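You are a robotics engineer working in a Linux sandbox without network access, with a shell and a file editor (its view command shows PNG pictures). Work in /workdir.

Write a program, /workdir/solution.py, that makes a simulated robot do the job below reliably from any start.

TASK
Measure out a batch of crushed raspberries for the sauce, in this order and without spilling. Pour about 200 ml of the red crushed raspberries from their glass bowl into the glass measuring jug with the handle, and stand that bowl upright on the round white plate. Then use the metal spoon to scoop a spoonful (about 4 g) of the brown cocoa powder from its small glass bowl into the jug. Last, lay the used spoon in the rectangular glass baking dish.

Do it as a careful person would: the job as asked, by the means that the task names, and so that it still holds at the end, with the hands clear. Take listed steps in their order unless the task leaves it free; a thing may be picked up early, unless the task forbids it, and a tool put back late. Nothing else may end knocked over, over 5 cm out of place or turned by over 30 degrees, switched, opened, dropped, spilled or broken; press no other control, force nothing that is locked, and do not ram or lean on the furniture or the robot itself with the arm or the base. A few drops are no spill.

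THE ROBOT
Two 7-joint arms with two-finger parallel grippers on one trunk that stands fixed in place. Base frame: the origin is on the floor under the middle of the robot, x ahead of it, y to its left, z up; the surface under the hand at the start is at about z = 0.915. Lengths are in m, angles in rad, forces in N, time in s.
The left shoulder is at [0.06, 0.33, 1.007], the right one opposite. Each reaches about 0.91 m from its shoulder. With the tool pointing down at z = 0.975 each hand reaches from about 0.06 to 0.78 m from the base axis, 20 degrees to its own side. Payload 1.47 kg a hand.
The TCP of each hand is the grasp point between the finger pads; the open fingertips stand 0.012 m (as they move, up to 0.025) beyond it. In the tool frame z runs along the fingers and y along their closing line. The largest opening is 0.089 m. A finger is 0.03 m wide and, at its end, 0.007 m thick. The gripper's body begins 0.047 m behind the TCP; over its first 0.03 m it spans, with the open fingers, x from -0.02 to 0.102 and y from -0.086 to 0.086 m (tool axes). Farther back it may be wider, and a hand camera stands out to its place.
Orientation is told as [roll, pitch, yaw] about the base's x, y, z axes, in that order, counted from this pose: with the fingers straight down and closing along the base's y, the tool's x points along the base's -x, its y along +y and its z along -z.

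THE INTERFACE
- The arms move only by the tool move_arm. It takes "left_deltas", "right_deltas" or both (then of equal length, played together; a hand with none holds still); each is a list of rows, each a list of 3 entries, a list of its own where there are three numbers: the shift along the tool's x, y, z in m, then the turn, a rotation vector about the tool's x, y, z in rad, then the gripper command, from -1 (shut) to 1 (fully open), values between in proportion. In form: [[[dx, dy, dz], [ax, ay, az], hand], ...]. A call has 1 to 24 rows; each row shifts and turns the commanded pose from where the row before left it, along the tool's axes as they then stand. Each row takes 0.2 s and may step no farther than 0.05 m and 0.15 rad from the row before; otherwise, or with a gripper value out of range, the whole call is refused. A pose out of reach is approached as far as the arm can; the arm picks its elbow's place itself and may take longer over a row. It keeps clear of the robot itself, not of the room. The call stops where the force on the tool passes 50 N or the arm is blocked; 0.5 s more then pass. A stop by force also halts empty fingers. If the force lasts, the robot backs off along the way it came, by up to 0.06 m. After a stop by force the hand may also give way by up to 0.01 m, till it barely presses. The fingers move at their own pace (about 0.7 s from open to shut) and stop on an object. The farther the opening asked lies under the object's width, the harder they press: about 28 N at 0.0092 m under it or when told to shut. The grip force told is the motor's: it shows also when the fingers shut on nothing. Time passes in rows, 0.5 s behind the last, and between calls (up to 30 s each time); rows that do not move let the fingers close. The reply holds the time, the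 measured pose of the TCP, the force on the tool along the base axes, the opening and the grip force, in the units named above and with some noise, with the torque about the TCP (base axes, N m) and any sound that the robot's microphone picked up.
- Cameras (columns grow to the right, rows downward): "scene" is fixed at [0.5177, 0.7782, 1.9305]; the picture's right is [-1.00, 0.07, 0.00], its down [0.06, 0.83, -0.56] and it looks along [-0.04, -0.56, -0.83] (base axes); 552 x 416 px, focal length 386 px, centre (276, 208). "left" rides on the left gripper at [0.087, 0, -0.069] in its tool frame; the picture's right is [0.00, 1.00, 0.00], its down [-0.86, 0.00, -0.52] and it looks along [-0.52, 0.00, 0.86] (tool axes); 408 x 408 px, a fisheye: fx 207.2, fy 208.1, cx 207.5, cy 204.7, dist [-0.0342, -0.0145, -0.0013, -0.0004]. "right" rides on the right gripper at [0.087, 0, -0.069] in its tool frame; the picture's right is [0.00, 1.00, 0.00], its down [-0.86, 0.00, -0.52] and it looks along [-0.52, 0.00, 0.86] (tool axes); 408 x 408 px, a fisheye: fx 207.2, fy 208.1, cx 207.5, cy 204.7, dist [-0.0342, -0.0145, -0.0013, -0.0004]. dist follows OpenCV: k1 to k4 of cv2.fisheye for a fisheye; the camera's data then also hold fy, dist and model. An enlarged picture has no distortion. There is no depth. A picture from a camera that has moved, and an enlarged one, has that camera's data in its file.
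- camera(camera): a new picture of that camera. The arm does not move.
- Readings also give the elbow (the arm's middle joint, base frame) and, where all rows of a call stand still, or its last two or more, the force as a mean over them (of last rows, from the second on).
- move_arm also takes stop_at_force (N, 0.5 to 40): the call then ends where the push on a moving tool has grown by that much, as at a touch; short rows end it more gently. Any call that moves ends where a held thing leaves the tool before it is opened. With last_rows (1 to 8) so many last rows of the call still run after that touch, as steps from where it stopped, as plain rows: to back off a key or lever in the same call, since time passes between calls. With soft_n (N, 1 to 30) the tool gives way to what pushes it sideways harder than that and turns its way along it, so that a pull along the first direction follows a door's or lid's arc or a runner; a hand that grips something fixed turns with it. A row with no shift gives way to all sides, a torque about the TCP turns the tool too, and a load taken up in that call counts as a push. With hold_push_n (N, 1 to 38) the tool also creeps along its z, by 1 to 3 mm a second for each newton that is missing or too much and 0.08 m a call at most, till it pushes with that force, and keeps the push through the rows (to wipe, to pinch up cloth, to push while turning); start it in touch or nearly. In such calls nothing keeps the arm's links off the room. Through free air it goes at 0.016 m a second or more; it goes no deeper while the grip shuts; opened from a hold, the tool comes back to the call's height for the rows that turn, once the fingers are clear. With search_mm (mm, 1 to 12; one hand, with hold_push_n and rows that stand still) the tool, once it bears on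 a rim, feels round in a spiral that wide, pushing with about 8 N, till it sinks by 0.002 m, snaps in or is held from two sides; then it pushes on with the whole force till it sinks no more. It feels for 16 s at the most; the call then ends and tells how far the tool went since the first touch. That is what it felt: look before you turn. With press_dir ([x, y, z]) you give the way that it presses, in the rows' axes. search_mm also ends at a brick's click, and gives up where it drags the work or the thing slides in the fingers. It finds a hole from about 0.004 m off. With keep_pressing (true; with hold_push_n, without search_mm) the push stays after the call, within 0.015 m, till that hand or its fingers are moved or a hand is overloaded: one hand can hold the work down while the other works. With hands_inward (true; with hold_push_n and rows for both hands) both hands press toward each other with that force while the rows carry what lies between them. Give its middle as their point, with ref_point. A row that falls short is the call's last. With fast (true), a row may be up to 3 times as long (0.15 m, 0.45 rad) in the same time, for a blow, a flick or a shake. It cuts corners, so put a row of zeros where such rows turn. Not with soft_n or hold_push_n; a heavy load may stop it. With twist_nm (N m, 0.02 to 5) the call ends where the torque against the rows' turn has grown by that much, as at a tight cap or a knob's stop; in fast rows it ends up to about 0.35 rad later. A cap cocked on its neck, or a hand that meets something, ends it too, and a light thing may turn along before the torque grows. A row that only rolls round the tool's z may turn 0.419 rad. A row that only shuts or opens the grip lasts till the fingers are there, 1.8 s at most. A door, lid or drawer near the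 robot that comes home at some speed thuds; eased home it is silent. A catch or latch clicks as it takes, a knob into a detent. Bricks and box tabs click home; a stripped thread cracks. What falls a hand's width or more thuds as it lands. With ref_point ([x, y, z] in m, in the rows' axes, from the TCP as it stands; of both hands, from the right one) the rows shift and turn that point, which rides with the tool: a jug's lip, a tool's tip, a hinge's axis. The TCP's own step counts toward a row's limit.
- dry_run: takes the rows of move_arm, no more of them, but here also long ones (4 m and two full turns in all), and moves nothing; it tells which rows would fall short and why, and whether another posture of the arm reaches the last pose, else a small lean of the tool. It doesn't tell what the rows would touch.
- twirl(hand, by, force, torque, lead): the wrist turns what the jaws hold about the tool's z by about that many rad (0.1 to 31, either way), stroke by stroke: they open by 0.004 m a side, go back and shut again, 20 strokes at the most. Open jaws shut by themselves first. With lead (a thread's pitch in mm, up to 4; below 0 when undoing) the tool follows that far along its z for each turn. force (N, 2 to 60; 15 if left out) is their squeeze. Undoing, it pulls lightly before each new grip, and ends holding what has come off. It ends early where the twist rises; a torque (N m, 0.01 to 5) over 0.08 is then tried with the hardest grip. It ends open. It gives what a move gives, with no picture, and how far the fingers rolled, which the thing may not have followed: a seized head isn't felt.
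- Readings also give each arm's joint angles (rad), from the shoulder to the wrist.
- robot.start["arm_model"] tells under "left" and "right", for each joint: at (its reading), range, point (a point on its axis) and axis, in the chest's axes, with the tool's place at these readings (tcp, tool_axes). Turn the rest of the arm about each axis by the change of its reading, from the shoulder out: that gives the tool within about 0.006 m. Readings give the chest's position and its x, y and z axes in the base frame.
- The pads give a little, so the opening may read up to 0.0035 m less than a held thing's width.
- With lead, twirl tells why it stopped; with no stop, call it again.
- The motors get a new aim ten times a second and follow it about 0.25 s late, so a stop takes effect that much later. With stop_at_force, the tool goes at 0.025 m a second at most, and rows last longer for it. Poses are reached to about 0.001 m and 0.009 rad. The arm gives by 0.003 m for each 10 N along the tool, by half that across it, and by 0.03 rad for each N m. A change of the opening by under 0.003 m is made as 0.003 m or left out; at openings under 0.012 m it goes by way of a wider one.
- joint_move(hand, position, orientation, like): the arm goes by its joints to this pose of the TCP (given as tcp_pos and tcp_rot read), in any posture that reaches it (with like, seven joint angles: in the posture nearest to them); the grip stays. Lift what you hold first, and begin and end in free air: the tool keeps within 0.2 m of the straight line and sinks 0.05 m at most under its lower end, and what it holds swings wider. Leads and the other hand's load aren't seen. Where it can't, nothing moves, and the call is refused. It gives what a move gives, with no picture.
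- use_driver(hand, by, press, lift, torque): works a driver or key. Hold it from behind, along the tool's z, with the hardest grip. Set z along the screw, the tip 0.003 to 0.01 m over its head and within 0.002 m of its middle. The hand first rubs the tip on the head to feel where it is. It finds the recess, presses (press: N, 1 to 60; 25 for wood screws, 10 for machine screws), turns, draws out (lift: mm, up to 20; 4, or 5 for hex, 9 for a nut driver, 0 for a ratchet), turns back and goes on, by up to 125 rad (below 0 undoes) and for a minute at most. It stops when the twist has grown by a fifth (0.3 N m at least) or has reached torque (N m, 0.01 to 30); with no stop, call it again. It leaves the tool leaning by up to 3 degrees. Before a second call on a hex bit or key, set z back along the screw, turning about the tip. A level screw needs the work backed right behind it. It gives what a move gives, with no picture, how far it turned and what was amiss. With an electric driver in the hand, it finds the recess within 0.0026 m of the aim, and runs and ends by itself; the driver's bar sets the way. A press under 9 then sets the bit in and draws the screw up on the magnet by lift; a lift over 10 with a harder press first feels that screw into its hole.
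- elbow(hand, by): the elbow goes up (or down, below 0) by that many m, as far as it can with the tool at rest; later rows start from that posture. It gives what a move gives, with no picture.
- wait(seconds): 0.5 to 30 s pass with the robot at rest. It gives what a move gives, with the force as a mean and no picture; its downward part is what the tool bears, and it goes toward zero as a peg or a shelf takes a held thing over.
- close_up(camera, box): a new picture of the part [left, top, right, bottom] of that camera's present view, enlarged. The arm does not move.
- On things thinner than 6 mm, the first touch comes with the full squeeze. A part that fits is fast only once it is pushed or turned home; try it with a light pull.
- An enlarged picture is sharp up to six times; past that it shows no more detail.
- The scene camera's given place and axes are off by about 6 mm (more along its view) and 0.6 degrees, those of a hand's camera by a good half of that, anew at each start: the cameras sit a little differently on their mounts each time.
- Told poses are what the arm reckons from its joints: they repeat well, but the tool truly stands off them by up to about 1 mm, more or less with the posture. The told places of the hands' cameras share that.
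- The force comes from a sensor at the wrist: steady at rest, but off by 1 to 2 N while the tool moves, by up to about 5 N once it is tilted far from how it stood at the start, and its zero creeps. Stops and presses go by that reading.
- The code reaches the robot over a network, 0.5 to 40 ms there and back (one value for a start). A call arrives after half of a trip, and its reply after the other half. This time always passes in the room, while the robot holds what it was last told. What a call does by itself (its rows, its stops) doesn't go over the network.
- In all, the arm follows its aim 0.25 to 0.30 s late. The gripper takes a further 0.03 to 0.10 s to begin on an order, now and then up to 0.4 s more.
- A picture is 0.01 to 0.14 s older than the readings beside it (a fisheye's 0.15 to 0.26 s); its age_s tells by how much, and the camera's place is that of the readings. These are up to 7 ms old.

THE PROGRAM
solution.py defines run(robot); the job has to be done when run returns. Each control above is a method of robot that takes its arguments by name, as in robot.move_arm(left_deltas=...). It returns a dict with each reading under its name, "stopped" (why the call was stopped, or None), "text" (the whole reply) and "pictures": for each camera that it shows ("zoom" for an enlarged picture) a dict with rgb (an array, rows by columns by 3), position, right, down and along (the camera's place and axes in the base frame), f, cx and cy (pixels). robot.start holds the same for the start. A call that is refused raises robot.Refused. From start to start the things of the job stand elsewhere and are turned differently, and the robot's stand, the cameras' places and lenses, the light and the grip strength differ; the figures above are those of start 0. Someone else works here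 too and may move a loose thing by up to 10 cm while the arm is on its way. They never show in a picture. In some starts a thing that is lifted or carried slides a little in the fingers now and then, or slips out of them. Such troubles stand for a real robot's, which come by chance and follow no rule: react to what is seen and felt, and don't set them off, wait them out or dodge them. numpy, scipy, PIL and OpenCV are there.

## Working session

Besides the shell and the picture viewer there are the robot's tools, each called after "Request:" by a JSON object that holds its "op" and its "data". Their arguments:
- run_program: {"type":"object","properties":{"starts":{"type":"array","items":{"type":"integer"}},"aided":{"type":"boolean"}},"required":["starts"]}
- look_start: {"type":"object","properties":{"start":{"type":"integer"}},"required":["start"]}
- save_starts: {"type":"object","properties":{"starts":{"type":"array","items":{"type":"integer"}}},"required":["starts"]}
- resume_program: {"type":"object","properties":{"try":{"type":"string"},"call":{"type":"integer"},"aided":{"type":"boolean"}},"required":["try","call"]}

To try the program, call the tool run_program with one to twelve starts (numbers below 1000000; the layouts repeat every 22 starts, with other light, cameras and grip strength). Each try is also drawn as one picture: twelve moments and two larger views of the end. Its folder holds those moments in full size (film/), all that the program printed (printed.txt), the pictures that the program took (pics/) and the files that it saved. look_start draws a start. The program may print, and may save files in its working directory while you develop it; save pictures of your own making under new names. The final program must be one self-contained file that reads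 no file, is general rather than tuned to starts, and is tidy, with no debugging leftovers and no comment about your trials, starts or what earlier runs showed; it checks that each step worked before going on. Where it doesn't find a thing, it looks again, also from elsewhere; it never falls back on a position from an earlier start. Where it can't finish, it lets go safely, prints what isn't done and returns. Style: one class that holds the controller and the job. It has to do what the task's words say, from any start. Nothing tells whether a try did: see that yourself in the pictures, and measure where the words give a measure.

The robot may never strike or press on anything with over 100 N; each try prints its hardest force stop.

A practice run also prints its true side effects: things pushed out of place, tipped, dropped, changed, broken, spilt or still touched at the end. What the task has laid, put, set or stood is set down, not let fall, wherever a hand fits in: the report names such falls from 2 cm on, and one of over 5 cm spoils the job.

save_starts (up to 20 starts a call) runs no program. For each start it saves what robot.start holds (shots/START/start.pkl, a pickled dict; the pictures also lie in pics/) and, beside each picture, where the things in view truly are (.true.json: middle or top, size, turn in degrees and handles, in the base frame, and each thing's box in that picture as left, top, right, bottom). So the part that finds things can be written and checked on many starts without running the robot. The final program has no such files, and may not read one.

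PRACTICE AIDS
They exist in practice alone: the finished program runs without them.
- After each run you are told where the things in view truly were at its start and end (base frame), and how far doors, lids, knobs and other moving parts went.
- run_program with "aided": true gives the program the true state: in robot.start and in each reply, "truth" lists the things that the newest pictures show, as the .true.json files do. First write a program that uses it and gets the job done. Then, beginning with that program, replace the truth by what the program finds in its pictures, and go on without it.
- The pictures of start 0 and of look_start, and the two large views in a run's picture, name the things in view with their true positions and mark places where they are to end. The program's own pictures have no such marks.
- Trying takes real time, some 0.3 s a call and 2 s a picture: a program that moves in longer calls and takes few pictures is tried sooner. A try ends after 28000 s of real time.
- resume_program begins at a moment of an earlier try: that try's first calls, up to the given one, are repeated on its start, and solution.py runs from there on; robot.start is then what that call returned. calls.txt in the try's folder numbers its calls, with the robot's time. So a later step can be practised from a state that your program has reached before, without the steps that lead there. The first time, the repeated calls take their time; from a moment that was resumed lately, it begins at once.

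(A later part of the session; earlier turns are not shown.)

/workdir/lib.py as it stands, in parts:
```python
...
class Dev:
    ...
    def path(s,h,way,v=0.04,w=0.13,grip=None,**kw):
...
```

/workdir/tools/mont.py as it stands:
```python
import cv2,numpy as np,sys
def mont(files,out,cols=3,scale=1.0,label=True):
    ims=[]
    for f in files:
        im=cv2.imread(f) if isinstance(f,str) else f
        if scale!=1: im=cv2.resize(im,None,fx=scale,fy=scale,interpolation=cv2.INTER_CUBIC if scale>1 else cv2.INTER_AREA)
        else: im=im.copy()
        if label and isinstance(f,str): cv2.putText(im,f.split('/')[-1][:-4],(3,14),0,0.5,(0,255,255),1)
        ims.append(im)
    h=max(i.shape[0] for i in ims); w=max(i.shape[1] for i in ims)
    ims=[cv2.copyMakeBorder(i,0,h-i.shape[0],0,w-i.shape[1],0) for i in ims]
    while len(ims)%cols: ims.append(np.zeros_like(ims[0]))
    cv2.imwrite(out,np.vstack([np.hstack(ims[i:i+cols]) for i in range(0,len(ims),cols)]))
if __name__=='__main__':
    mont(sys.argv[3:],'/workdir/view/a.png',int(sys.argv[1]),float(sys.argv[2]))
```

```bash
cd /workdir; cat > tools/seq.py <<'E'
import sys
L=[l.split() for l in open(f'/workdir/runs/{sys.argv[1]}/calls.txt') if l[0].isdigit()]
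s=''
for l in L[:int(sys.argv[2])]:
    if int(l[0])%20==0: s+=f' [{l[0]}:{float(l[1]):.0f}]'
    s+={'move_arm':'m','camera':'c','close_up':'z','wait':'W','elbow':'e'}[l[3]]
print(s)
E
mv tools/seq.py tools/callseq.py; python3 tools/callseq.py 056_start1102 300; python3 tools/callseq.py 056_start1111 330; python3 tools/callseq.py 056_start1101 470; python3 - <<'E'
import sys,glob
sys.path.insert(0,'/workdir/tools')
from mont import mont
fs=sorted(glob.glob('/workdir/runs/056_start1102/film/*.png'))[2:8]
mont(fs,'/workdir/view/a.png',3,0.8)
fs=sorted(glob.glob('/workdir/runs/056_start1104/pics/*.png'))
print([f.split('/')[-1] for f in fs[:34]])
E
```

```text
mmemcmmemcmemememcm [20:35]ememcczzzzzzzzzzzzzz [40:45]zzzzzzzzcccmmccmcmmm [60:70]mmWmemememcmememcmem [80:107]ememcmemememcczzzccc [100:131]mmcmcmmmmmcmmcczzcmc [120:152]zzmmWWWczzmWWWczzmcm [140:181]mccmmmmmcmcccmmcmcmm [160:207]mmmmzmzmmmmmcmmecccm [180:244]memcmcmmmmmmzmmeczmm [200:274]zzmmmmzzzmemeczzmmmz [220:306]zzmczzzmmmmmcczzme
mmemcmmemcmemememcm [20:36]ememcczzzzzzzzzzzzzz [40:45]zzzzzzzzcccmmemccmcm [60:67]mmmmcmmczczcmzczmmWW [80:90]WczzmWWWczzmcmmcmmmm [100:119]mcmmcccmmememcmcmmmm [120:152]mcmmczczccWcmmcmmmmm [140:176]cmmmmcccmmemcmcmmmmm [160:210]cmemeczczcmmmmmcmmec [180:239]ccmmcmcmmmmmmzmzmmmm [200:272]mczczmmcccmmcmcmmmmm [220:296]mzmczmmzzmmmmzzzmmcz [240:328]zmmmzzzmmemWmemememc [260:374]mememcmemememcmememe [280:404]mcczzzzzzzzzzzzmcmem [300:417]emcczczzzzmememcmeme [320:442]memcczzzczz
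mmemcmmemcmemememcm [20:34]ememcczzzzzzzzzzzzzz [40:44]zzzzzzzzcccmmccmcmmm [60:66]mmcmmeccmcczzmmWWWcz [80:88]zmWWWczzmcmmcczzcmmm [100:114]mmcmcccmmmcmcmmmmmmW [120:142]mmmmmemememcmememcme [140:180]mememcmememcczzzcccm [160:208]mmcmcmmmmmmzmzmmmmmc [180:235]mmcccmmcmcmmmmmWmmmm [200:260]ccczzzmmcmcmmmmmmzmc [220:281]zmmzzmmmmzzmmmmzzWzm [240:325]zmmmmmczczWzczmcccmm [260:348]mczczmcmmmmmmzmezmmm [280:369]mmcmmcccmmcmcmmmmmmz [300:395]Wzmzmmmmmcmcccmmcmcm [320:419]mmmmWmmmmmememcmemem [340:451]cmemememcmememcczzzc [360:477]ccmmcmcmmmmmmzmmczmm [380:508]zzmmmmzzmmmmzzmmmmzz [400:559]mmmmzzzmmczzmmmmzzzW [420:588]zmzmmmmmczczmcccmmmc [440:620]mcmmmmmmzmczzzmmmmmc [460:647]mme
['000_left.png', '000_right.png', '000_scene.png', '006_left.png', '012_right.png', '020_left.png', '028_right.png', '029_scene.png', '030_zoom.png', '031_zoom.png', '032_zoom.png', '033_zoom.png', '034_zoom.png', '035_zoom.png', '036_zoom.png', '037_zoom.png', '038_zoom.png', '039_zoom.png', '040_zoom.png', '041_zoom.png', '042_zoom.png', '043_zoom.png', '044_zoom.png', '045_left.png', '047_zoom.png', '048_zoom.png', '049_left.png', '050_zoom.png', '051_zoom.png', '052_zoom.png', '053_zoom.png', '054_zoom.png', '055_zoom.png', '056_zoom.png']
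```

View /workdir/view/a.png

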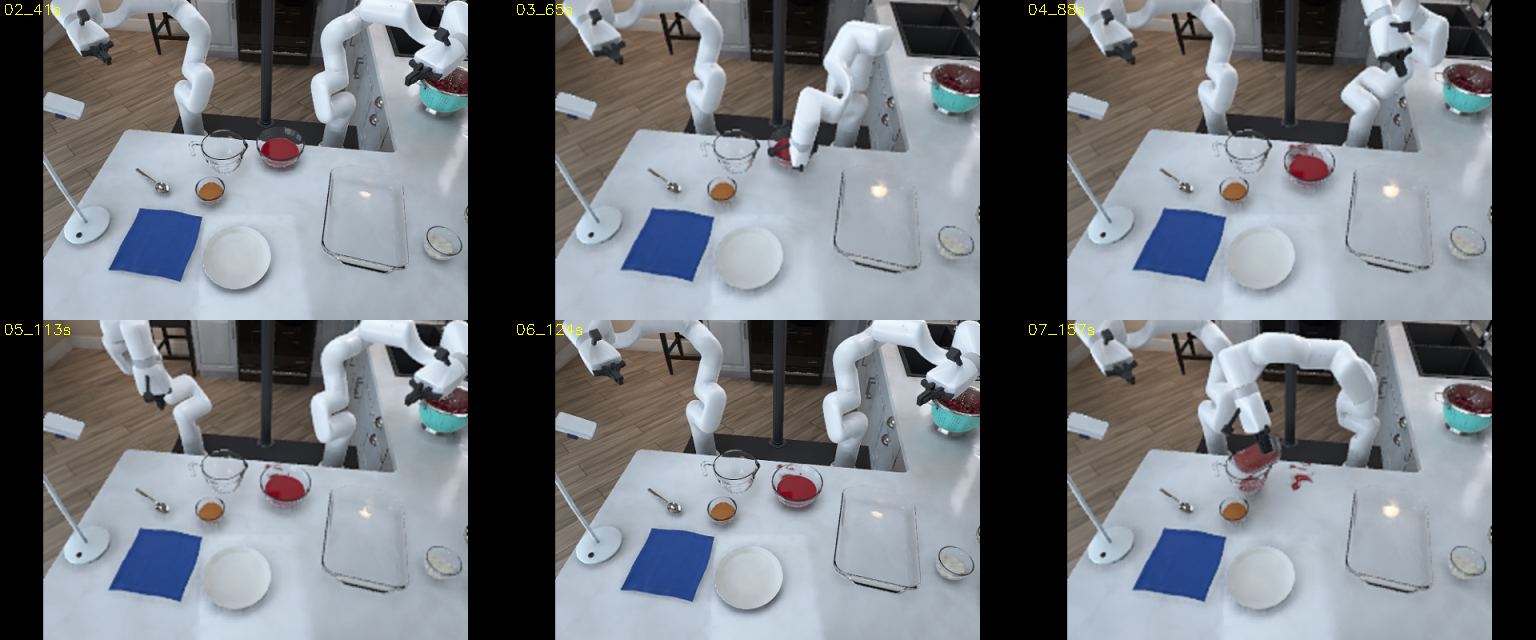

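```bash
cd /workdir; ls; wc -l src/*.py; ls runs | tail -20; cmp job.py solution.py && echo same
```

```text
__pycache__
build.sh
dev.py
job.py
kin.py
lib.py
old
pics
runs
shots
solution.py
src
start0
tools
view
  165 src/a1_head.py
  285 src/a2_shapes.py
  297 src/b_motion.py
  269 src/c1_look.py
  187 src/c2_plan.py
  346 src/d_job.py
 1549 total
054_start200
054_start204
054_start287
054_start337
054_start342
055_start1079
055_start1084
055_start1086
056_start1100
056_start1101
056_start1102
056_start1103
056_start1104
056_start1105
056_start1106
056_start1107
056_start1108
056_start1109
056_start1110
056_start1111
same
```

```bash
cd /workdir; cat src/d_job.py
```

```text
    # --------------------------------------------------------------- handling

    def check_hold(self):
        """Raise if the fingers have lost their load."""
        if self.held and (self.now[self.hand + "_gripper_width"] < 0.0015 or "left the tool" in (self.now.get("stopped") or "")):
            name = self.held
            self.leave(self.in_hand(), COUNTER)
            self.lost.add(name)
            raise RuntimeError(f"the {name} slipped out of the fingers")

    def slipping(self):
        """Whether the held thing has slid so far that it should be set down and taken anew."""
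        shift, turned = (self.grip - self.first_grip)[:3, 3], turn_vector(self.grip[:3, :3] @ self.first_grip[:3, :3].T)
        if self.held == "bowl":
            return self.regrips < 3 and (shift[2] > 0.01 or length(turned) > 0.125 or self.pried() > 0.005)
        askew, on_its_side = abs(shift[0]) > 0.02 or length(turned * [0.75, 1, 1]) > 0.3, self.pried() < -0.004
        return self.regrips < 8 and (on_its_side or askew and not self.load)

    def move(self, hand, way, **options):
        stopped = self.follow(hand, way, **options)
        self.check_hold()
        if stopped:
            raise RuntimeError(stopped)

    def go(self, hand, posture):
        arrived = self.travel(hand, posture)
        self.check_hold()
        if not arrived:
            raise RuntimeError(f"the {hand} arm found no free way")

    def carry(self, way, **options):
        """Lead the held thing through the poses."""
        self.move(self.hand, np.asarray(way) @ self.grip, **options)

    def leave(self, thing, floor):
        """Note that the held thing now rests below this pose."""
        place = [*thing[:2, 3], floor + RESTING.get(self.held, 0)]
        self.things[self.held], self.held, self.load = pose(place, turn(UP, bearing(thing[:3, 0]))), None, 0.0

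    def pick_up(self, name, hand, grip, thing, posture):
        """Take a thing that stands at this pose, unless it turns out to have been moved."""
        opening, least, most, hover, near = PINCH[name]
        self.park(HANDS[hand == "left"])
        self.things[name], self.opening[hand] = thing, opening
        self.go(hand, posture)

        def over(height):
            return self.things[name] @ pose(height * self.approach(name)) @ grip

        for height in (hover, near):
            self.move(hand, [over(height)], speed=0.08)
            if not self.look(name):
                return self.move(hand, [self.shifted(hand, (hover - height) * UP)])
            if name == "bowl" and not self.fills:
                self.fills = [(volume, 6) for volume in self.contents(name, [hand])]
        if name == "bowl" and not self.fills:
            self.fills = [(volume, 1) for volume in self.contents(name, CAMERAS)]
            if not self.fills:
                raise RuntimeError("the level in the bowl does not show")
        self.move(hand, [over(near)], speed=0.08)
        if name == "bowl":
            self.move(hand, [over(0)], speed=0.025, stop_at_force=6)
        else:
            self.move(hand, [over(0.006)], speed=0.025, stop_at_force=4)
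            self.follow(hand, [over(-0.008)], speed=0.01, stop_at_force=3)
        self.first_width = self.set_fingers(hand, 0.0)
        if not least < self.first_width < most:
            self.set_fingers(hand, opening)
            raise RuntimeError(f"no sound grip on the {name}")
        lift = self.picking(name, self.things[name][None]).ways[0]
        thing = self.things.pop(name)
        self.vacated.setdefault(name, thing)
        self.held, self.hand = name, hand
        self.grip = self.first_grip = np.linalg.inv(thing) @ self.tool(hand)
        self.carry([pose(0.006 * UP) @ thing, lift[2]], speed=0.03)
        self.carry(lift[3:], speed=0.08)

    def put_down(self, way):
        """Lower the held thing along the way till it touches, let go and draw back."""
        name, hand, place = self.held, self.hand, way[-1]
        self.carry([*way[:-1], pose(0.012 * UP) @ place], speed=0.06, spin=0.3)
        touched = self.follow(hand, [pose(-0.02 * UP) @ place @ self.grip], speed=0.01, stop_at_force=3)
        self.check_hold()
        if not touched:
            self.carry([way[-2]], speed=0.06)
            raise RuntimeError(f"the {name} met no support")
        self.leave(self.in_hand(), place[2, 3] - RESTING.get(name, 0))
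        self.set_fingers(hand, PINCH[name][0])
        self.withdraw(hand, self.things[name][:3, :3] @ self.approach(name))
        self.look(name)
        self.park(hand)

    def withdraw(self, hand, direction):
        """Draw the empty fingers away in about this direction, as far as the arm's reach allows."""
        self.follow(hand, [self.shifted(hand, 0.05 * direction)], speed=0.06)
        self.follow(hand, [self.shifted(hand, 0.03 * (UP + self.inward(hand)))], speed=0.12)

    def bring(self, target, stage, later=()):
        """Carry the held thing to the start of a stage at the target; gives the index of the way to take."""
        for _ in range(5):
            self.look_in_hand()
            if target and self.slipping():
                raise RuntimeError(f"the {self.held} has slid in the fingers")
            first = stage()
            plan = (self.chain(self.held, self.hand, self.grip, [first, *(step() for step in later)], True)
                    or self.chain(self.held, self.hand, self.grip, [first], True))
            if plan is None:
                self.move(self.hand, [self.shifted(self.hand, 0.012 * (UP + self.inward(self.hand)))], speed=0.06)
                self.raise_elbow(self.hand)
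                continue
            _, index, posture = plan
            if first.level:
                for leg in self.transit(self.aim[self.hand], first.ways[index, 0] @ self.grip):
                    self.move(self.hand, leg, speed=0.1, spin=0.4)
                    self.raise_elbow(self.hand)
            else:
                self.go(self.hand, posture)
            if target is None or self.look(target):
                self.look_in_hand()
                if not (target and self.slipping()):
                    return index
        raise RuntimeError(f"the {self.held} could not be brought to the {target or 'counter'}")

    def set_aside(self, takers):
        resting = self.resting(takers)
        self.put_down(resting.ways[self.bring(None, lambda: resting)])

    def takers(self, name, stages, later):
        """The best grips of each hand for the stages, each with its cost and the stages that it can run through."""
        takers = []
        for hand in HANDS:
            own = []
            for extra, grip in self.grips(name, bool(later)):
                for steps, more in [(stages + later, 0)] + [(stages, 6)] * bool(later):
                    wanted = not own or extra + more < own[0][0] + (7 if later else 1.5)
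                    plan = wanted and self.chain(name, hand, grip, steps)
                    if plan:
                        own = sorted(own + [(plan[0] + extra + more, hand, grip, steps)], key=lambda taker: taker[0])
                        break
            takers += own[:3]
        if not takers:
            raise RuntimeError(f"the place for the {name} is out of reach")
        return sorted(takers, key=lambda taker: taker[0])

    def hold_for(self, name, stages, later=()):
        """Get a thing into a hand that can run through the stages, and if possible through the later ones too.

        Where that hand cannot take it as it lies, or the wrong hand holds it, it is set down in between.
        """
        ready = (self.held and not self.slipping()
                 and self.chain(name, self.hand, self.grip, [stage() for stage in stages], True))
        detour = 3 if name == "spoon" else 20
        for _ in range(7):
            if self.held and ready:
                return
            if not self.held:
                self.look_round()
            takers = self.takers(name, [stage() for stage in stages], [stage() for stage in later])
            if self.held:
                self.regrips, detour = self.regrips + self.slipping(), 20
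                self.set_aside(takers)
                continue
            movers = [(takers[0][0] + detour + extra, hand, grip, [])
                      for extra, grip in self.grips(name, name == "bowl") for hand in HANDS]
            lifting, best = self.lifting(name), (np.inf,)
            for cost, hand, grip, steps in takers + movers:
                plan = cost < best[0] and self.chain(name, hand, grip, [lifting] + steps)
                if plan and cost + 0.5 * plan[0] < best[0]:
                    best = cost + 0.5 * plan[0], bool(steps), hand, grip, lifting.ways[plan[1], 1], plan[2]
            if len(best) == 1:
                raise RuntimeError(f"the {name} is out of reach")
            ready = best[1]
            self.pick_up(name, *best[2:])
        raise RuntimeError(f"the {name} could not be taken")

    # ---------------------------------------------------------------- the job

    def fill(self):
        """The ml that the bowl held at first: the weighted mean of those estimates that agree."""
        volumes, weights = np.transpose(self.fills)
        middle = volumes[np.argmin(np.abs(volumes - volumes[:, None]) @ weights)]
        return np.average(volumes, weights=weights * (np.abs(volumes - middle) < 30))

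    def poured(self):
        return self.fill() - self.kept if self.fills else 0.0

    def pour(self):
        """Tilt the bowl as far as its fill calls for, read the level in the jug, and tilt on for the rest."""
        if self.poured() > BATCH - 10:
            return
        self.hold_for("bowl", [self.pouring], [self.standing])
        direction, lip = POURS[self.bring("jug", self.pouring, [self.standing])]

        def tilt():
            return np.degrees(np.arccos(min(self.in_hand()[2, 2], 1)))

        def tilt_to(goal, spin):
            tilts = np.linspace(tilt(), goal, 2 + int(abs(goal - tilt()) / 6))[1:]
            for part in np.array_split(tilts, 1 + int(np.radians(abs(goal - tilt())) / spin / 2.5)):
                self.carry(self.pouring_pose(direction, lip, part), speed=0.08, spin=spin)

        try:
            tilt_to(np.interp(self.fill() + 120, KEPT[::-1], TILTS[::-1]), 0.3)
            if not self.look("jug"):
                raise RuntimeError("the jug has been moved")
            for _ in range(5):
                wanted = BATCH if self.poured() > 0.5 * BATCH else 0.78 * BATCH
                tilt_to(np.interp(self.fill() - wanted, KEPT[::-1], TILTS[::-1]), 0.1)
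                for _ in range(3):
                    self.act("wait", seconds=1.5)
                    self.check_hold()
                self.look_in_hand()
                self.kept = min(self.kept, np.interp(tilt(), TILTS, KEPT))
                self.fills += [(volume + self.kept, 1) for volume in self.contents("jug", set(CAMERAS) - {self.hand})]
                if self.poured() > BATCH - 10:
                    return
        finally:
            if self.held:
                tilt_to(0, 0.4)
        raise RuntimeError("the jug holds too little")

    def stand_bowl(self):
        if self.held or not self.on_plate():
            self.hold_for("bowl", [self.standing])
            index = self.bring("plate", self.standing)
            self.put_down(self.standing().ways[index])
        if not self.on_plate():
            raise RuntimeError("the bowl is not on the middle of the plate")

    def scoop(self):
        """Dip the spoon; if it comes up with too much or too little, lay that back and dip less deep or deeper."""
        self.hold_for("spoon", [self.scooping, self.tipping], [self.laying])
        index = self.bring("cocoa", self.scooping, [self.tipping, self.laying])
        for attempt in range(5):
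            if attempt:
                self.carry(self.scooping().ways[index, -2:0:-1], speed=0.04, spin=0.4)
            self.carry(self.scooping().ways[index, 1:], speed=0.03, spin=0.35)
            self.load = SPOONFUL
            self.look_in_hand()
            self.load = self.spoonful()
            if self.slipping():
                raise RuntimeError("the spoon has slid in the fingers")
            lacking = SPOONFUL - self.cocoa - self.load
            if abs(lacking) < 0.75 + 0.15 * attempt:
                return
            self.depth = np.clip(self.depth + 0.0016 * lacking, -0.011, 0.005)

    def tip(self):
        """Turn the spoon over in the jug; shake it there if some cocoa stays on."""
        index = self.bring("jug", self.tipping, [self.laying])
        self.load = self.spoonful()
        for shake in (0.0, 0.015, 0.025, 0.035):
            way = self.tipping().ways[index]
            self.carry(way[:-1], speed=0.05, spin=0.5)
            self.carry([pose(shake * UP) @ way[-2], way[-2]] * 4, speed=0.2)
            self.carry([way[-1], way[0]], speed=0.05, spin=0.6)
            self.look_in_hand()
            left = min(self.spoonful(), self.load)
            self.cocoa, self.load = self.cocoa + self.load - left, left
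            if left < 0.1:
                break
        self.load = 0.0

    def add_cocoa(self):
        for _ in range(3):
            if not self.load or self.slipping():
                self.scoop()
            if self.load:
                self.tip()
            if self.cocoa > 0.65 * SPOONFUL:
                return
        raise RuntimeError("the spoon brings up too little cocoa")

    def lay_spoon(self):
        if self.held or not self.in_dish():
            self.hold_for("spoon", [self.laying])
            index = self.bring("dish", self.laying)
            self.put_down(self.laying().ways[index])
        if not self.in_dish():
            raise RuntimeError("the spoon does not lie in the dish")

    def step_back(self):
        """Lift the held thing and draw it toward the shoulder, so that it hides nothing."""
        thing = self.in_hand()
        places = [*thing[:2, 3], COUNTER + 0.24] + 0.2 * heading(COMPASS)
        ways = pose(places, turn(UP, bearing(thing[:3, 0])))[:, None]
        stage = Stage(ways, 10 * length(places - self.shoulder(self.hand)), (), True)
        if self.chain(self.held, self.hand, self.grip, [stage], True):
            self.bring(None, lambda: stage)

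    def recover(self):
        """After a mishap: free the empty hands and find what has gone out of sight."""
        self.act("wait", seconds=0.5)
        for hand in HANDS:
            self.aim[hand] = self.tool(hand)
            if not (self.held and hand == self.hand):
                if self.aim[hand][2, 3] < COUNTER + 0.13:
                    self.set_fingers(hand, 0.03)
                    self.withdraw(hand, UP)
                self.park(hand)
        if self.lost:
            if self.held:
                self.step_back()
            self.seek([name for name in SEARCH if name in self.lost])

    def persist(self, step):
        """Try a step till it has worked; gives the last trouble if it never does."""
        trouble = None
        for _ in range(6):
            try:
                if trouble:
                    self.recover()
                return step()
            except (RuntimeError, ValueError, self.robot.Refused) as error:
                trouble = str(error)
        return trouble

    def let_go(self):
        """Set down whatever is still held, and draw the hands back."""
        if self.held:
            self.set_aside([(0, self.hand, self.grip, [])])
        for hand in HANDS:
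            self.park(hand)

    def work(self):
        steps = {"finding the things": self.survey, "pouring the raspberries": self.pour,
                 "standing the bowl on the plate": self.stand_bowl, "adding the cocoa": self.add_cocoa,
                 "laying the spoon in the dish": self.lay_spoon}
        for hand in HANDS:
            if self.now[hand + "_force"][2] < -5:
                print(f"Stopped: something hangs on the {hand} hand and could fall. Not done: {', '.join(steps)}.")
                return
        for number, step in enumerate(steps.values()):
            trouble = self.persist(step)
            if trouble:
                print(f"Stopped: {trouble}. Not done: {', '.join(list(steps)[number:])}.")
                break
        else:
            print(f"Done: the jug holds about {self.poured():.0f} ml of raspberries and {self.cocoa:.1f} g of cocoa.")
        if self.persist(self.let_go) and self.held:
            print(f"The {self.held} could not be set down and is still held.")


def run(robot):
    Cook(robot).work()
```

```bash
cd /workdir; cat src/a1_head.py src/a2_shapes.py
```

```text
"""Pour 200 ml of raspberries into the jug, add a spoonful of cocoa, and put bowl and spoon away."""
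from collections import namedtuple

import cv2
import numpy as np
from scipy import fft, ndimage
from scipy.spatial.transform import Rotation

HANDS = ("left", "right")
CAMERAS = HANDS + ("scene",)
AHEAD, ACROSS, UP = np.eye(3)
COMPASS = np.radians(np.arange(0, 360, 15))
TOOL_DOWN = np.diag([-1.0, 1.0, -1.0])
COUNTER = 0.915
SIDE_ROOM = 0.92
BATCH, SPOONFUL = 200.0, 4.0

# Postures from which a hand's camera looks across the counter, down on its own side, and farther out.
LOOKOUTS = np.array([[-1.31, -0.39, 0, 1.9, 1.25, 2.19, -1.7], [0.37, -1.11, 0.07, 2.17, -0.65, 1.47, 0.62],
                     [-0.23, -1.11, 0.07, 2.17, -0.65, 1.47, 0.62]])

# Sizes of the round things: radius and height of the rim.
ROUND = {"bowl": (0.0875, 0.079), "jug": (0.076, 0.115), "cocoa": (0.048, 0.051), "plate": (0.099, 0.020)}
DISH_HALF, DISH_FLOOR, DISH_HEIGHT = np.array([0.195, 0.12]), np.array([0.145, 0.095]), 0.052

# Balls (x, y, z, radius in the thing's own frame) that cover the lamp, the bowl and the spoon.
BALLS = {"lamp": np.array([[0, 0, -0.04, 0.09], [-0.04, 0.02, 0.43, 0.05], [-0.085, 0.08, 0.425, 0.07]]
                          + [[0, 0, z, 0.03] for z in np.arange(0.06, 0.45, 0.045)]),
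         "bowl": np.array([[0.06 * np.cos(a), 0.06 * np.sin(a), 0.052, 0.028] for a in COMPASS[::3]]
                          + [[0.035 * np.cos(a), 0.035 * np.sin(a), 0.025, 0.026] for a in COMPASS[::6]]),
         "spoon": np.array([[0.085, 0, 0.002, 0.011], [0.06, 0.009, 0, 0.011], [0.06, -0.009, 0, 0.011],
                            [-0.05, 0, -0.004, 0.006], [-0.09, 0, -0.006, 0.006]])}
NO_BALLS = np.zeros((0, 4))
SPOON_TIP, SPOON_HEAD, HANDLE = np.array([[0.095, 0, 0.003], [0.063, 0, 0.003], [0.989, 0, 0.148]])
# How high the origin of a thing lies over what it rests on, and how high the floors of plate and dish lie.
RESTING = {"spoon": 0.009}
FLOORS = {"plate": 0.006, "dish": 0.007}
# Half the length and width of the patch of counter that a thing leaves bare.
FOOTPRINTS = {"bowl": (0.105, 0.105), "spoon": (0.12, 0.04)}
# For each thing that is picked up: the fingers' opening before the grip, the least and the most that they read
# with a sound grip, and how far back along their approach they hover and take the last look.
PINCH = {"bowl": (0.03, 0.003, 0.011, 0.075, 0.048), "spoon": (0.025, 0.005, 0.014, 0.07, 0.025)}

# The hand's camera in the tool frame: place, and the picture's right, down and view axes as columns.
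LENS = np.array([0.0875, 0.0, -0.0694])
LENS_AXES = np.array([[0.0, -0.8566, -0.516], [1.0, 0.0, 0.0], [0.0, -0.516, 0.8566]])

# Balls (x, y, z, radius in the tool frame) that cover the gripper's body, its camera and the wrist.
HAND_BALLS = np.array([[0, y, -0.067, 0.022] for y in (-0.05, -0.025, 0, 0.025, 0.05)]
                      + [[0, y, -0.11, 0.038] for y in (-0.025, 0.025)]
                      + [[-0.035, 0, -0.115, 0.026], [0.087, 0, -0.076, 0.028], [0.05, 0, -0.11, 0.018],
                         [0, 0, -0.16, 0.045], [0, 0, -0.21, 0.05], [0, 0, -0.26, 0.058]])

# For the vessels: a level, the radius there, how the radius grows with the level, and the ml up to that level.
GAUGES = {"bowl": (0.0313, 0.0733, 0.55, 351), "jug": (0.0325, 0.057, 0.36, 206)}
# The ml of thick puree that stay in the bowl at these tilts (degrees).
TILTS, KEPT = np.array([[22, 30, 36, 40, 44, 47, 52, 55, 58, 65, 75], [720, 494, 364, 296, 240, 205, 157, 133, 113, 76, 40]])
# A heap of cocoa on the spoon weighs this many g times the square of its area in square cm.
HEAP_WEIGHT = 0.041
# The ways to pour: in which direction, and how far round the rim from the grip.
POURS = np.array([[direction, lip] for lip in np.radians([180, 155, -155, 130, -130]) for direction in COMPASS])

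# A choice of ways for a carried thing: its poses (ways x steps), a cost for each way, what the fingers and the
# thing may touch on them, whether the thing has to stay level on its way there, and whether they pick it up,
# for which the thing needs no room itself and the hand may squeeze in as a last resort.
Stage = namedtuple("Stage", "ways cost touching level picks", defaults=[False])


def length(v):
    return np.linalg.norm(v, axis=-1)


def unit(v):
    v = np.asarray(v, float)
    return v / np.maximum(length(v), 1e-12)[..., None]


def heading(angle):
    """Level unit vectors at these angles from the base's x."""
    return np.stack([np.cos(angle), np.sin(angle), np.zeros_like(angle, float)], -1)


def bearing(v):
    return np.arctan2(v[..., 1], v[..., 0])


def wrap(angle):
    return (angle + np.pi) % (2 * np.pi) - np.pi


def turn(axis, angle):
    """Rotation matrices about an axis; both may be arrays."""
    vector = unit(axis) * np.asarray(angle, float)[..., None]
    return Rotation.from_rotvec(vector.reshape(-1, 3)).as_matrix().reshape(vector.shape + (3,))


def turn_vector(matrix):
    return Rotation.from_matrix(matrix.reshape(-1, 3, 3)).as_rotvec().reshape(matrix.shape[:-1])


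def pose(place=(0, 0, 0), axes=np.eye(3)):
    """Homogeneous transforms from places and rotation matrices."""
    place = np.asarray(place, float)
    out = np.zeros(np.broadcast_shapes(place.shape[:-1], axes.shape[:-2]) + (4, 4))
    out[..., :3, :3], out[..., :3, 3], out[..., 3, 3] = axes, place, 1
    return out


def spun(axis, angle):
    return pose(axes=turn(axis, angle))


def moved(frame, points):
    """Points given in a frame, expressed in that frame's parent."""
    return np.asarray(points) @ np.swapaxes(frame[..., :3, :3], -1, -2) + (
        frame[..., None, :3, 3] if np.ndim(points) > 1 else frame[..., :3, 3])


def between(a, b, share):
    """The pose that lies this share of the way from a to b."""
    vector = turn_vector(b[..., :3, :3] @ np.swapaxes(a[..., :3, :3], -1, -2))
    return pose(a[..., :3, 3] + share * (b[..., :3, 3] - a[..., :3, 3]),
                turn(vector, share * length(vector)) @ a[..., :3, :3])


def tool_axes(along, closing):
    along = unit(along)
    closing = unit(closing - along * np.sum(closing * along, -1)[..., None])
    return np.stack([np.cross(closing, along), closing, along], -1)


def project(picture, points):
    """Pixels at which points of the base frame appear."""
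    offset = np.asarray(points, float) - picture["position"]
    x, y, z = offset @ picture["right"], offset @ picture["down"], offset @ picture["along"]
    if picture.get("model") == "fisheye":
        radius = np.hypot(x, y) + 1e-12
        angle = np.minimum(np.arctan2(radius, z), 1.4)
        scale = angle * np.polyval([*picture["dist"][::-1], 1], angle ** 2) / radius
    else:
        scale = 1 / np.maximum(z, 1e-4)
    return np.stack([picture["cx"] + picture["f"] * x * scale,
                     picture["cy"] + picture.get("fy", picture["f"]) * y * scale], -1)


def rays(picture, pixels):
    pixels = np.asarray(pixels, float)
    x = (pixels[..., 0] - picture["cx"]) / picture["f"]
    y = (pixels[..., 1] - picture["cy"]) / picture.get("fy", picture["f"])
    z = np.ones_like(x)
    if picture.get("model") == "fisheye":
        bent = np.clip(np.hypot(x, y), 1e-9, 1.2)
        angle = bent
        for _ in range(10):
            angle = bent / np.polyval([*picture["dist"][::-1], 1], angle ** 2)
        z = np.hypot(x, y) / np.tan(angle)
    return unit(x[..., None] * picture["right"] + y[..., None] * picture["down"] + z[..., None] * picture["along"])


def on_level(picture, pixels, height):
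    """Where the rays of these pixels meet a level plane."""
    ray = rays(picture, pixels)
    return picture["position"] + ray * ((height - picture["position"][2]) / np.minimum(ray[..., 2], -1e-3))[..., None]



def strokes(*lines, step=0.005):
    """Short straight pieces (pieces x 2 x 3) along lines that are given by their corners."""
    pieces = []
    for corners in map(np.array, lines):
        run = np.r_[0, np.cumsum(length(np.diff(corners, axis=0)))]
        marks = np.linspace(0, run[-1], 1 + max(1, round(run[-1] / step)))
        points = np.stack([np.interp(marks, run, column) for column in corners.T], 1)
        pieces.append(np.stack([points[:-1], points[1:]], 1))
    return np.concatenate(pieces)


def ring(radius, height, first=0, last=360):
    return radius * heading(np.radians(np.linspace(first, last, 91))) + height * UP


def mirrored(*lines):
    return [np.array(line) * [1, side, 1] for line in lines for side in (1, -1)]


# The edges by which each thing is known, in its own frame.
DISH_EDGE = np.array([[0, 0.117, 0.05], [0.138, 0.117, 0.05], [0.155, 0.110, 0.05], [0.166, 0.096, 0.05],
                      [0.172, 0.080, 0.05], [0.189, 0.063, 0.05], [0.192, 0.052, 0.05], [0.192, 0, 0.05]])
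SPOON_EDGE = np.array([[-94, 0, -7], [-92, 4.5, -7], [-85, 6, -7], [-60, 5.5, -5], [-20, 4, 1], [0, 2.9, 4], [20, 2.5, 7],
                       [33, 3.9, 6], [34.7, 7.4, 5.5], [39, 12.6, 4], [48, 18, 3], [60, 20.2, 3.4], [72, 18, 3.4],
                       [83, 13.6, 3.7], [90, 9.3, 3.7], [95.5, 0, 4.3]]) / 1000
OUTLINES = {
    "bowl": strokes(ring(0.0875, 0.078)),
    "cocoa": strokes(ring(0.0483, 0.05), step=0.004),
    "plate": strokes(ring(0.0995, 0.019)),
    "jug": strokes(ring(0.0765, 0.113, 45, 315), *mirrored(
        [[0.054, 0.054, 0.113], [0.069, 0.035, 0.113], [0.086, 0.012, 0.113], [0.0885, 0, 0.113]],
        [[-0.08, 0.006, 0.103], [-0.114, 0.006, 0.103], [-0.124, 0.006, 0.09], [-0.12, 0.006, 0.045]])),
    "dish": strokes(*mirrored(DISH_EDGE, DISH_EDGE * [-1, 1, 1], [[0.168, 0, 0.05], [0.168, 0.07, 0.05]],
                              [[-0.168, 0, 0.05], [-0.168, 0.07, 0.05]]), step=0.008),
    "spoon": strokes(*mirrored(SPOON_EDGE), step=0.004),
    "lamp": strokes(ring(0.07, 0.012), [[0, 0, 0.03], [0, 0, 0.39], [-0.015, 0.009, 0.425], [-0.07, 0.04, 0.447]],
                    [[-0.049, 0.06, 0.449], [-0.102, 0.043, 0.45], [-0.12, 0.10, 0.402], [-0.068, 0.116, 0.40],
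                     [-0.049, 0.06, 0.449]], step=0.008)}
# Lines in or round each thing, with weights for a ground map's layers: the last two are roughness and colour.
GROUND = {"plate": [(strokes(ring(0.03, 0), ring(0.07, 0)), [0, 0, -1, -1])],
          "lamp": [(strokes(ring(0.045, 0)), [0, 0, -0.5, -1])],
          "dish": [(strokes(*mirrored([[-0.12, 0.02, 0], [0.12, 0.02, 0]], [[-0.12, 0.07, 0], [0.12, 0.07, 0]])), [0, 0, -1, -1]),
                   (OUTLINES["dish"], [0, 0, 0, -0.5])],
          "spoon": [(strokes(*mirrored([[-0.125, 0, 0], [-0.108, 0, 0], [-0.1, 0.022, 0], [0.015, 0.022, 0],
                                        [0.05, 0.036, 0], [0.09, 0.032, 0], [0.11, 0, 0], [0.125, 0, 0]])), [0, 0, -2, -2]),
                    (strokes(*mirrored([[0.04, 0.006, 0], [0.06, 0.014, 0], [0.085, 0.008, 0]], [[0.045, 0.002, 0], [0.08, 0.004, 0]]),
                             step=0.003), [0, 0, 1.8, -1])]}
# Long things must show both their parts, so that a mere straight edge does not pass for them.
PARTS = {"spoon": lambda x: x > 0.03, "dish": lambda x: np.abs(x) > 0.138}
# The height at which each thing's outline is sought, and at which turns (degrees).
SEARCH = {"bowl": (0.078, [0]), "cocoa": (0.05, [0]), "plate": (0.019, [0]), "jug": (0.113, range(0, 360, 15)),
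          "lamp": (0.012, [0]), "dish": (0.05, range(0, 180, 4)), "spoon": (0.002, range(0, 360, 6))}
PLAIN = ("bowl", "cocoa", "plate")
MAP_STEP = 0.003
# The score from which a thing counts as seen at a new place, and where it was before.
SURE, LIKELY = {name: 0.55 if name == "spoon" else 0.9 for name in SEARCH}, 0.22
# Colour, height and radius of what lies in the bowls.
CONTENTS = {"bowl": ("red", 0.028, 0.045), "cocoa": ("brown", 0.026, 0.03)}
# The edges of the fully open fingers as their own camera sees them, in the tool frame.
FINGER_EDGES = strokes(*mirrored([[-0.015, 0.0445, -0.026], [-0.015, 0.0445, 0.0105], [0.015, 0.0445, 0.0105],
                                  [0.015, 0.0515, 0.0105], [0.015, 0.0535, -0.006]]), step=0.002)


def placed(frame, outline):
    return outline @ frame[:3, :3].T + frame[:3, 3]


def apart(name, one, other):
    """How far the outline of a thing lies, on average, from itself at another pose."""
    return length(placed(one, OUTLINES[name]) - placed(other, OUTLINES[name])).mean()


def nudge(change):
    """The small transform of a shift and a rotation vector."""
    return pose(change[:3], Rotation.from_rotvec(change[3:]).as_matrix())


def slide(change):
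    """The transform of a shift along x and y and a turn about z."""
    return nudge([*change[:2], 0, 0, 0, change[2]])


def camera_pose(picture):
    return pose(picture["position"], np.transpose([picture["right"], picture["down"], picture["along"]]))


def sample(image, pixels):
    """The picture's values at these pixels, zero outside it."""
    flat = np.clip(np.reshape(pixels, (len(pixels), -1, 2)), -9, 9999).astype(np.float32) - 0.5
    return cv2.remap(image, flat, None, cv2.INTER_LINEAR).reshape(pixels.shape[:-1] + image.shape[2:])


def smooth(image, pixels):
    return cv2.GaussianBlur(image, (0, 0), pixels)


def grain(picture):
    """Edge directions as vectors at the doubled angle; faint edges count nearly as much as strong ones."""
    if "grain" not in picture:
        light = smooth(np.log(picture["rgb"].astype(np.float32) + 30), 0.7)
        x, y = (cv2.Sobel(light, cv2.CV_32F, *order, scale=1 / 8) for order in ((1, 0), (0, 1)))
        power = (x * x + y * y).mean(2)
        floor = 4 * np.quantile(smooth(power, 1)[picture["rgb"].max(2) > 25], 0.3) + 1e-6
        vectors = smooth(np.dstack([(x * x - y * y).mean(2), (2 * x * y).mean(2)]), 0.9)
        picture["grain"] = vectors / (smooth(power, 2.5) + 0.5 * smooth(power, 0.9) + floor)[..., None] * 1.5
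        picture["grain"][hidden(picture)] = 0
    return picture["grain"]


def hidden(picture):
    """Where the picture may show no more than the robot and what it holds."""
    if "hidden" not in picture:
        rows, columns = picture["rgb"].shape[:2]
        x, y = np.meshgrid(*[np.linspace(0, size, size // 3) for size in (columns, rows)])
        ray = rays(picture, np.dstack([x, y]))
        balls = np.concatenate([picture.get(key, NO_BALLS) for key in ("arms", "load")])
        offset = balls[:, :3] - picture["position"]
        mask = (ray @ offset.T > np.sqrt(np.maximum(length(offset) ** 2 - balls[:, 3] ** 2, 0))).any(2)
        if picture.get("opening") is not None:
            ray = ray @ camera_pose(picture)[:3, :3] @ LENS_AXES.T
            side, ahead = np.moveaxis(LENS[1:] + ray[..., 1:] * ((LENS[0] - 0.015) / np.maximum(-ray[..., :1], 1e-3)), 2, 0)
            out = np.abs(side) - picture["opening"] / 2
            mask |= (ahead < -0.035) | ((ahead < 0.031) & (out > -0.001 - 0.15 * picture["opening"]) & (out < 0.014 + 0.3 * (0.025 - ahead)))
        picture["hidden"] = cv2.resize(mask.astype(np.float32), (columns, rows)) > 0.5
    return picture["hidden"]


def doubled(normals):
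    x, y = np.moveaxis(normals, -1, 0)
    return np.stack([x * x - y * y, 2 * x * y], -1)


def crossing(picture, outline):
    """The middle of each piece in the picture, and its normal there."""
    ends = project(picture, outline)
    return ends.mean(-2), unit(ends[..., 1, ::-1] - ends[..., 0, ::-1]) * [1, -1]


def edges(picture, pixels, normals):
    """How well the picture's edges at these pixels agree with the normals."""
    return np.sum(sample(grain(picture), pixels) * doubled(normals), -1)


def fit(pictures, shape, spread, blur=0.0018, response=edges):
    """The change, within some spreads of zero, at which shape(change) lies best on the pictures' edges.

    Gives that change and the mean response along the shape for each picture.
    """
    random, spread = np.random.default_rng(0), np.array(spread, float)
    best = np.zeros(len(spread))
    for share in (1, 0.25):
        outlines = np.array([shape((best + 0.01 * step) * spread) for step in np.eye(len(best) + 1)[:, 1:]])
        profiles = []
        for picture in pictures:
            middles, normals = crossing(picture, outlines)
            slopes = 100 * np.sum((middles[1:] - middles[0]) * normals[0], -1)
            scale = picture["f"] / length(outlines[0].mean((0, 1)) - picture["position"])
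            least = max(blur * scale, picture.get("doubt", 0) * picture["f"], 0.5)
            reach = min(3 * share * np.quantile(length(slopes.T), 0.8) + 3 * least, 250)
            offsets = np.linspace(-reach, reach, 161)
            table = response(picture, middles[0, :, None] + offsets[:, None] * normals[0, :, None], normals[0, :, None])
            profiles.append((table, slopes * 80 / reach, least * 80 / reach))

        def merits(trials, width):
            out = []
            for table, slopes, least in profiles:
                soft = ndimage.gaussian_filter1d(table, max(least, 0.25 * np.median(length(slopes.T * width))))
                at = np.clip(80 + trials @ slopes, 0, 159.99)
                rows, low = np.arange(len(table)), at.astype(int)
                out.append((soft[rows, low] * (low + 1 - at) + soft[rows, low + 1] * (at - low)).mean(1))
            return np.array(out)

        step, width = np.zeros(len(best)), share * np.eye(len(best))
        for count in (1500, 500, 400, 300, 300, 300):
            trials = step + random.normal(size=(count, len(best))) @ width.T
            merit = merits(trials, np.sqrt(np.sum(width ** 2, 1)) / 2).sum(0) - 0.004 * np.sum((best + trials) ** 2, 1)
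            elite = trials[np.argsort(-merit)[:20]]
            step = elite[:6].mean(0)
            width = np.linalg.cholesky(np.atleast_2d(np.cov(elite.T)) + 0.08 * width @ width.T)
        best = best + step
    return best * spread, merits(step[None], 0)[:, 0]


def tint(picture, colour):
    """Per pixel, from 0 to 1: how surely it shows raspberries ("red") or cocoa ("brown")."""
    if colour not in picture:
        red, green, blue = np.moveaxis(smooth(picture["rgb"].astype(np.float32), 0.6), 2, 0)
        warm = np.clip(((red - np.minimum(green, blue)) / (red + 20) - 0.17) / 0.2, 0, 1)
        yellow = (green - blue) / np.maximum(red - blue, 1)
        picture["red"] = warm * np.clip((0.2 - yellow) / 0.1, 0, 1)
        picture["brown"] = warm ** 2 * np.clip((0.25 - np.abs(yellow - 0.45)) / 0.08, 0, 1)
    return picture[colour]


def red_edges(picture, pixels, normals):
    """How sharply the green light changes at these pixels, where they border on raspberries."""
    green = smooth(picture["rgb"][..., 1].astype(np.float32), 0.6)
    step = np.abs(sample(green, pixels + normals) - sample(green, pixels - normals)) / np.quantile(green, 0.8)
    return step * sample(cv2.dilate(tint(picture, "red"), np.ones((5, 5))), pixels)


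def patch(mask, seat):
    """The solid piece of a mask that covers most of the seat, if any covers a fair part of it."""
    labels, _ = ndimage.label(ndimage.binary_opening(mask, iterations=5))
    covered = np.bincount(labels[seat], minlength=2)[1:]
    return (labels == 1 + covered.argmax()) & (covered.max() > 0.03 * seat.sum())


def level_grid(centre, count, step, height):
    x, y = np.meshgrid(*[np.arange(-count, count + 1) * step] * 2)
    return np.dstack([centre[0] + x, centre[1] + y, np.full_like(x, height)])


def clutter(picture):
    """Two values per pixel, from 0 to 1: how rough or dark it is beside the plain counter, and how colourful."""
    if "clutter" not in picture:
        rgb = smooth(picture["rgb"].astype(np.float32), 0.7)
        pale = np.median(rgb[rgb.mean(2) >= np.quantile(rgb.mean(2), 0.75)], 0)
        shade = np.log((rgb + 10) / (pale + 10))
        light = shade.mean(2)
        rough = np.maximum((-light - 0.5) / 0.3, (np.hypot(*np.gradient(light)) - 0.02) / 0.05)
        colourful = cv2.dilate((np.ptp(shade, axis=2) - 0.25) / 0.2, np.ones((3, 3)))
        picture["clutter"] = np.clip(np.dstack([rough, colourful]), 0, 1) * ~hidden(picture)[..., None]
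    return picture["clutter"]


def ground_map(picture, centre, count, height):
    """The picture's edge directions and its clutter, laid onto a level plane."""
    pixels = project(picture, level_grid(centre, count, MAP_STEP, height)).astype(np.float32)
    seen = sample(grain(picture), pixels)
    angle = np.arctan2(seen[..., 1], seen[..., 0]) / 2
    normal = np.dstack([np.cos(angle), np.sin(angle)])
    turned = np.dstack([np.sum(np.gradient(pixels, axis=axis) * normal, 2) for axis in (1, 0)])
    directions = doubled(unit(turned)) * np.minimum(length(seen), 1.2)[..., None]
    return np.dstack([directions, sample(clutter(picture), pixels)]).astype(np.float32)


def stencils(name, yaw, size):
    """What a ground map shows of a thing at its origin, turned by the yaw: one pattern for each of its parts."""
    out = np.zeros((1 + (name in PARTS), size, size, 4), np.float32)
    outline = OUTLINES[name][np.abs(OUTLINES[name][..., 2] - SEARCH[name][0]).max(1) < 0.011]
    for pieces, weights in [(outline, None)] + GROUND.get(name, []):
        part = PARTS.get(name, np.zeros_like)(pieces[:, 0, 0]).astype(int)
        pieces = placed(spun(UP, yaw), pieces)[..., :2]
        if weights is None:
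            weights = np.c_[-doubled(unit(pieces[:, 1] - pieces[:, 0])), np.zeros((len(part), 2))]
        column, row = np.round(pieces.mean(1) / MAP_STEP).astype(int).T
        np.add.at(out, (part, row, column), weights / np.bincount(part)[part, None])
    return out


def search(name, pictures, centre, half, bonus=None, most=1):
    """Scores and poses of a thing that stands at the centre's level and within half of it, best first."""
    height, yaws = SEARCH[name]
    rim, count = int((length(OUTLINES[name][..., :2]).max() + 0.035) / MAP_STEP), int(half / MAP_STEP)
    size = (fft.next_fast_len(2 * (count + rim) + 1, real=True),) * 2
    maps = [fft.rfft2(ground_map(picture, centre, count + rim, centre[2] + height), size, (0, 1)) for picture in pictures]
    places = level_grid(centre, count, MAP_STEP, centre[2])
    best, best_yaw = np.zeros((2,) + places.shape[:2])
    for yaw in np.radians(yaws):
        total, patterns = 0, fft.rfft2(stencils(name, yaw, size[0]), axes=(1, 2)).conj()
        for picture, seen in zip(pictures, maps):
            parts = fft.irfft2(np.einsum("ijk,pijk->pij", seen, patterns), size)
            parts[1:] -= 0.9 * (name == "spoon")
            parts = np.clip(parts[:, rim:rim + len(best), rim:rim + len(best)], 0, 1.2)
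            match = parts.prod(0) ** (1.5 / len(parts))
            slack = 1 + 2 * int(picture["doubt"] * length(picture["position"] - centre) / MAP_STEP + 0.8)
            total = total + smooth(cv2.dilate(match, np.ones((slack, slack))), 0.2 * slack)
        best_yaw[total > best] = yaw
        best = np.maximum(best, total)
    if name in CONTENTS:
        colour, level, radius = CONTENTS[name]
        shown = [sample(tint(picture, colour), project(picture, places + level * UP)) for picture in pictures]
        best *= 0.1 + smooth(np.max(shown, 0), 0.6 * radius / MAP_STEP)
    if bonus:
        best *= bonus(places)
    found = []
    for _ in range(most):
        at = np.unravel_index(best.argmax(), best.shape)
        found.append((best[at], pose(places[at], turn(UP, best_yaw[at]))))
        best[length(places - places[at]) < 0.05] = -1
    return found
```

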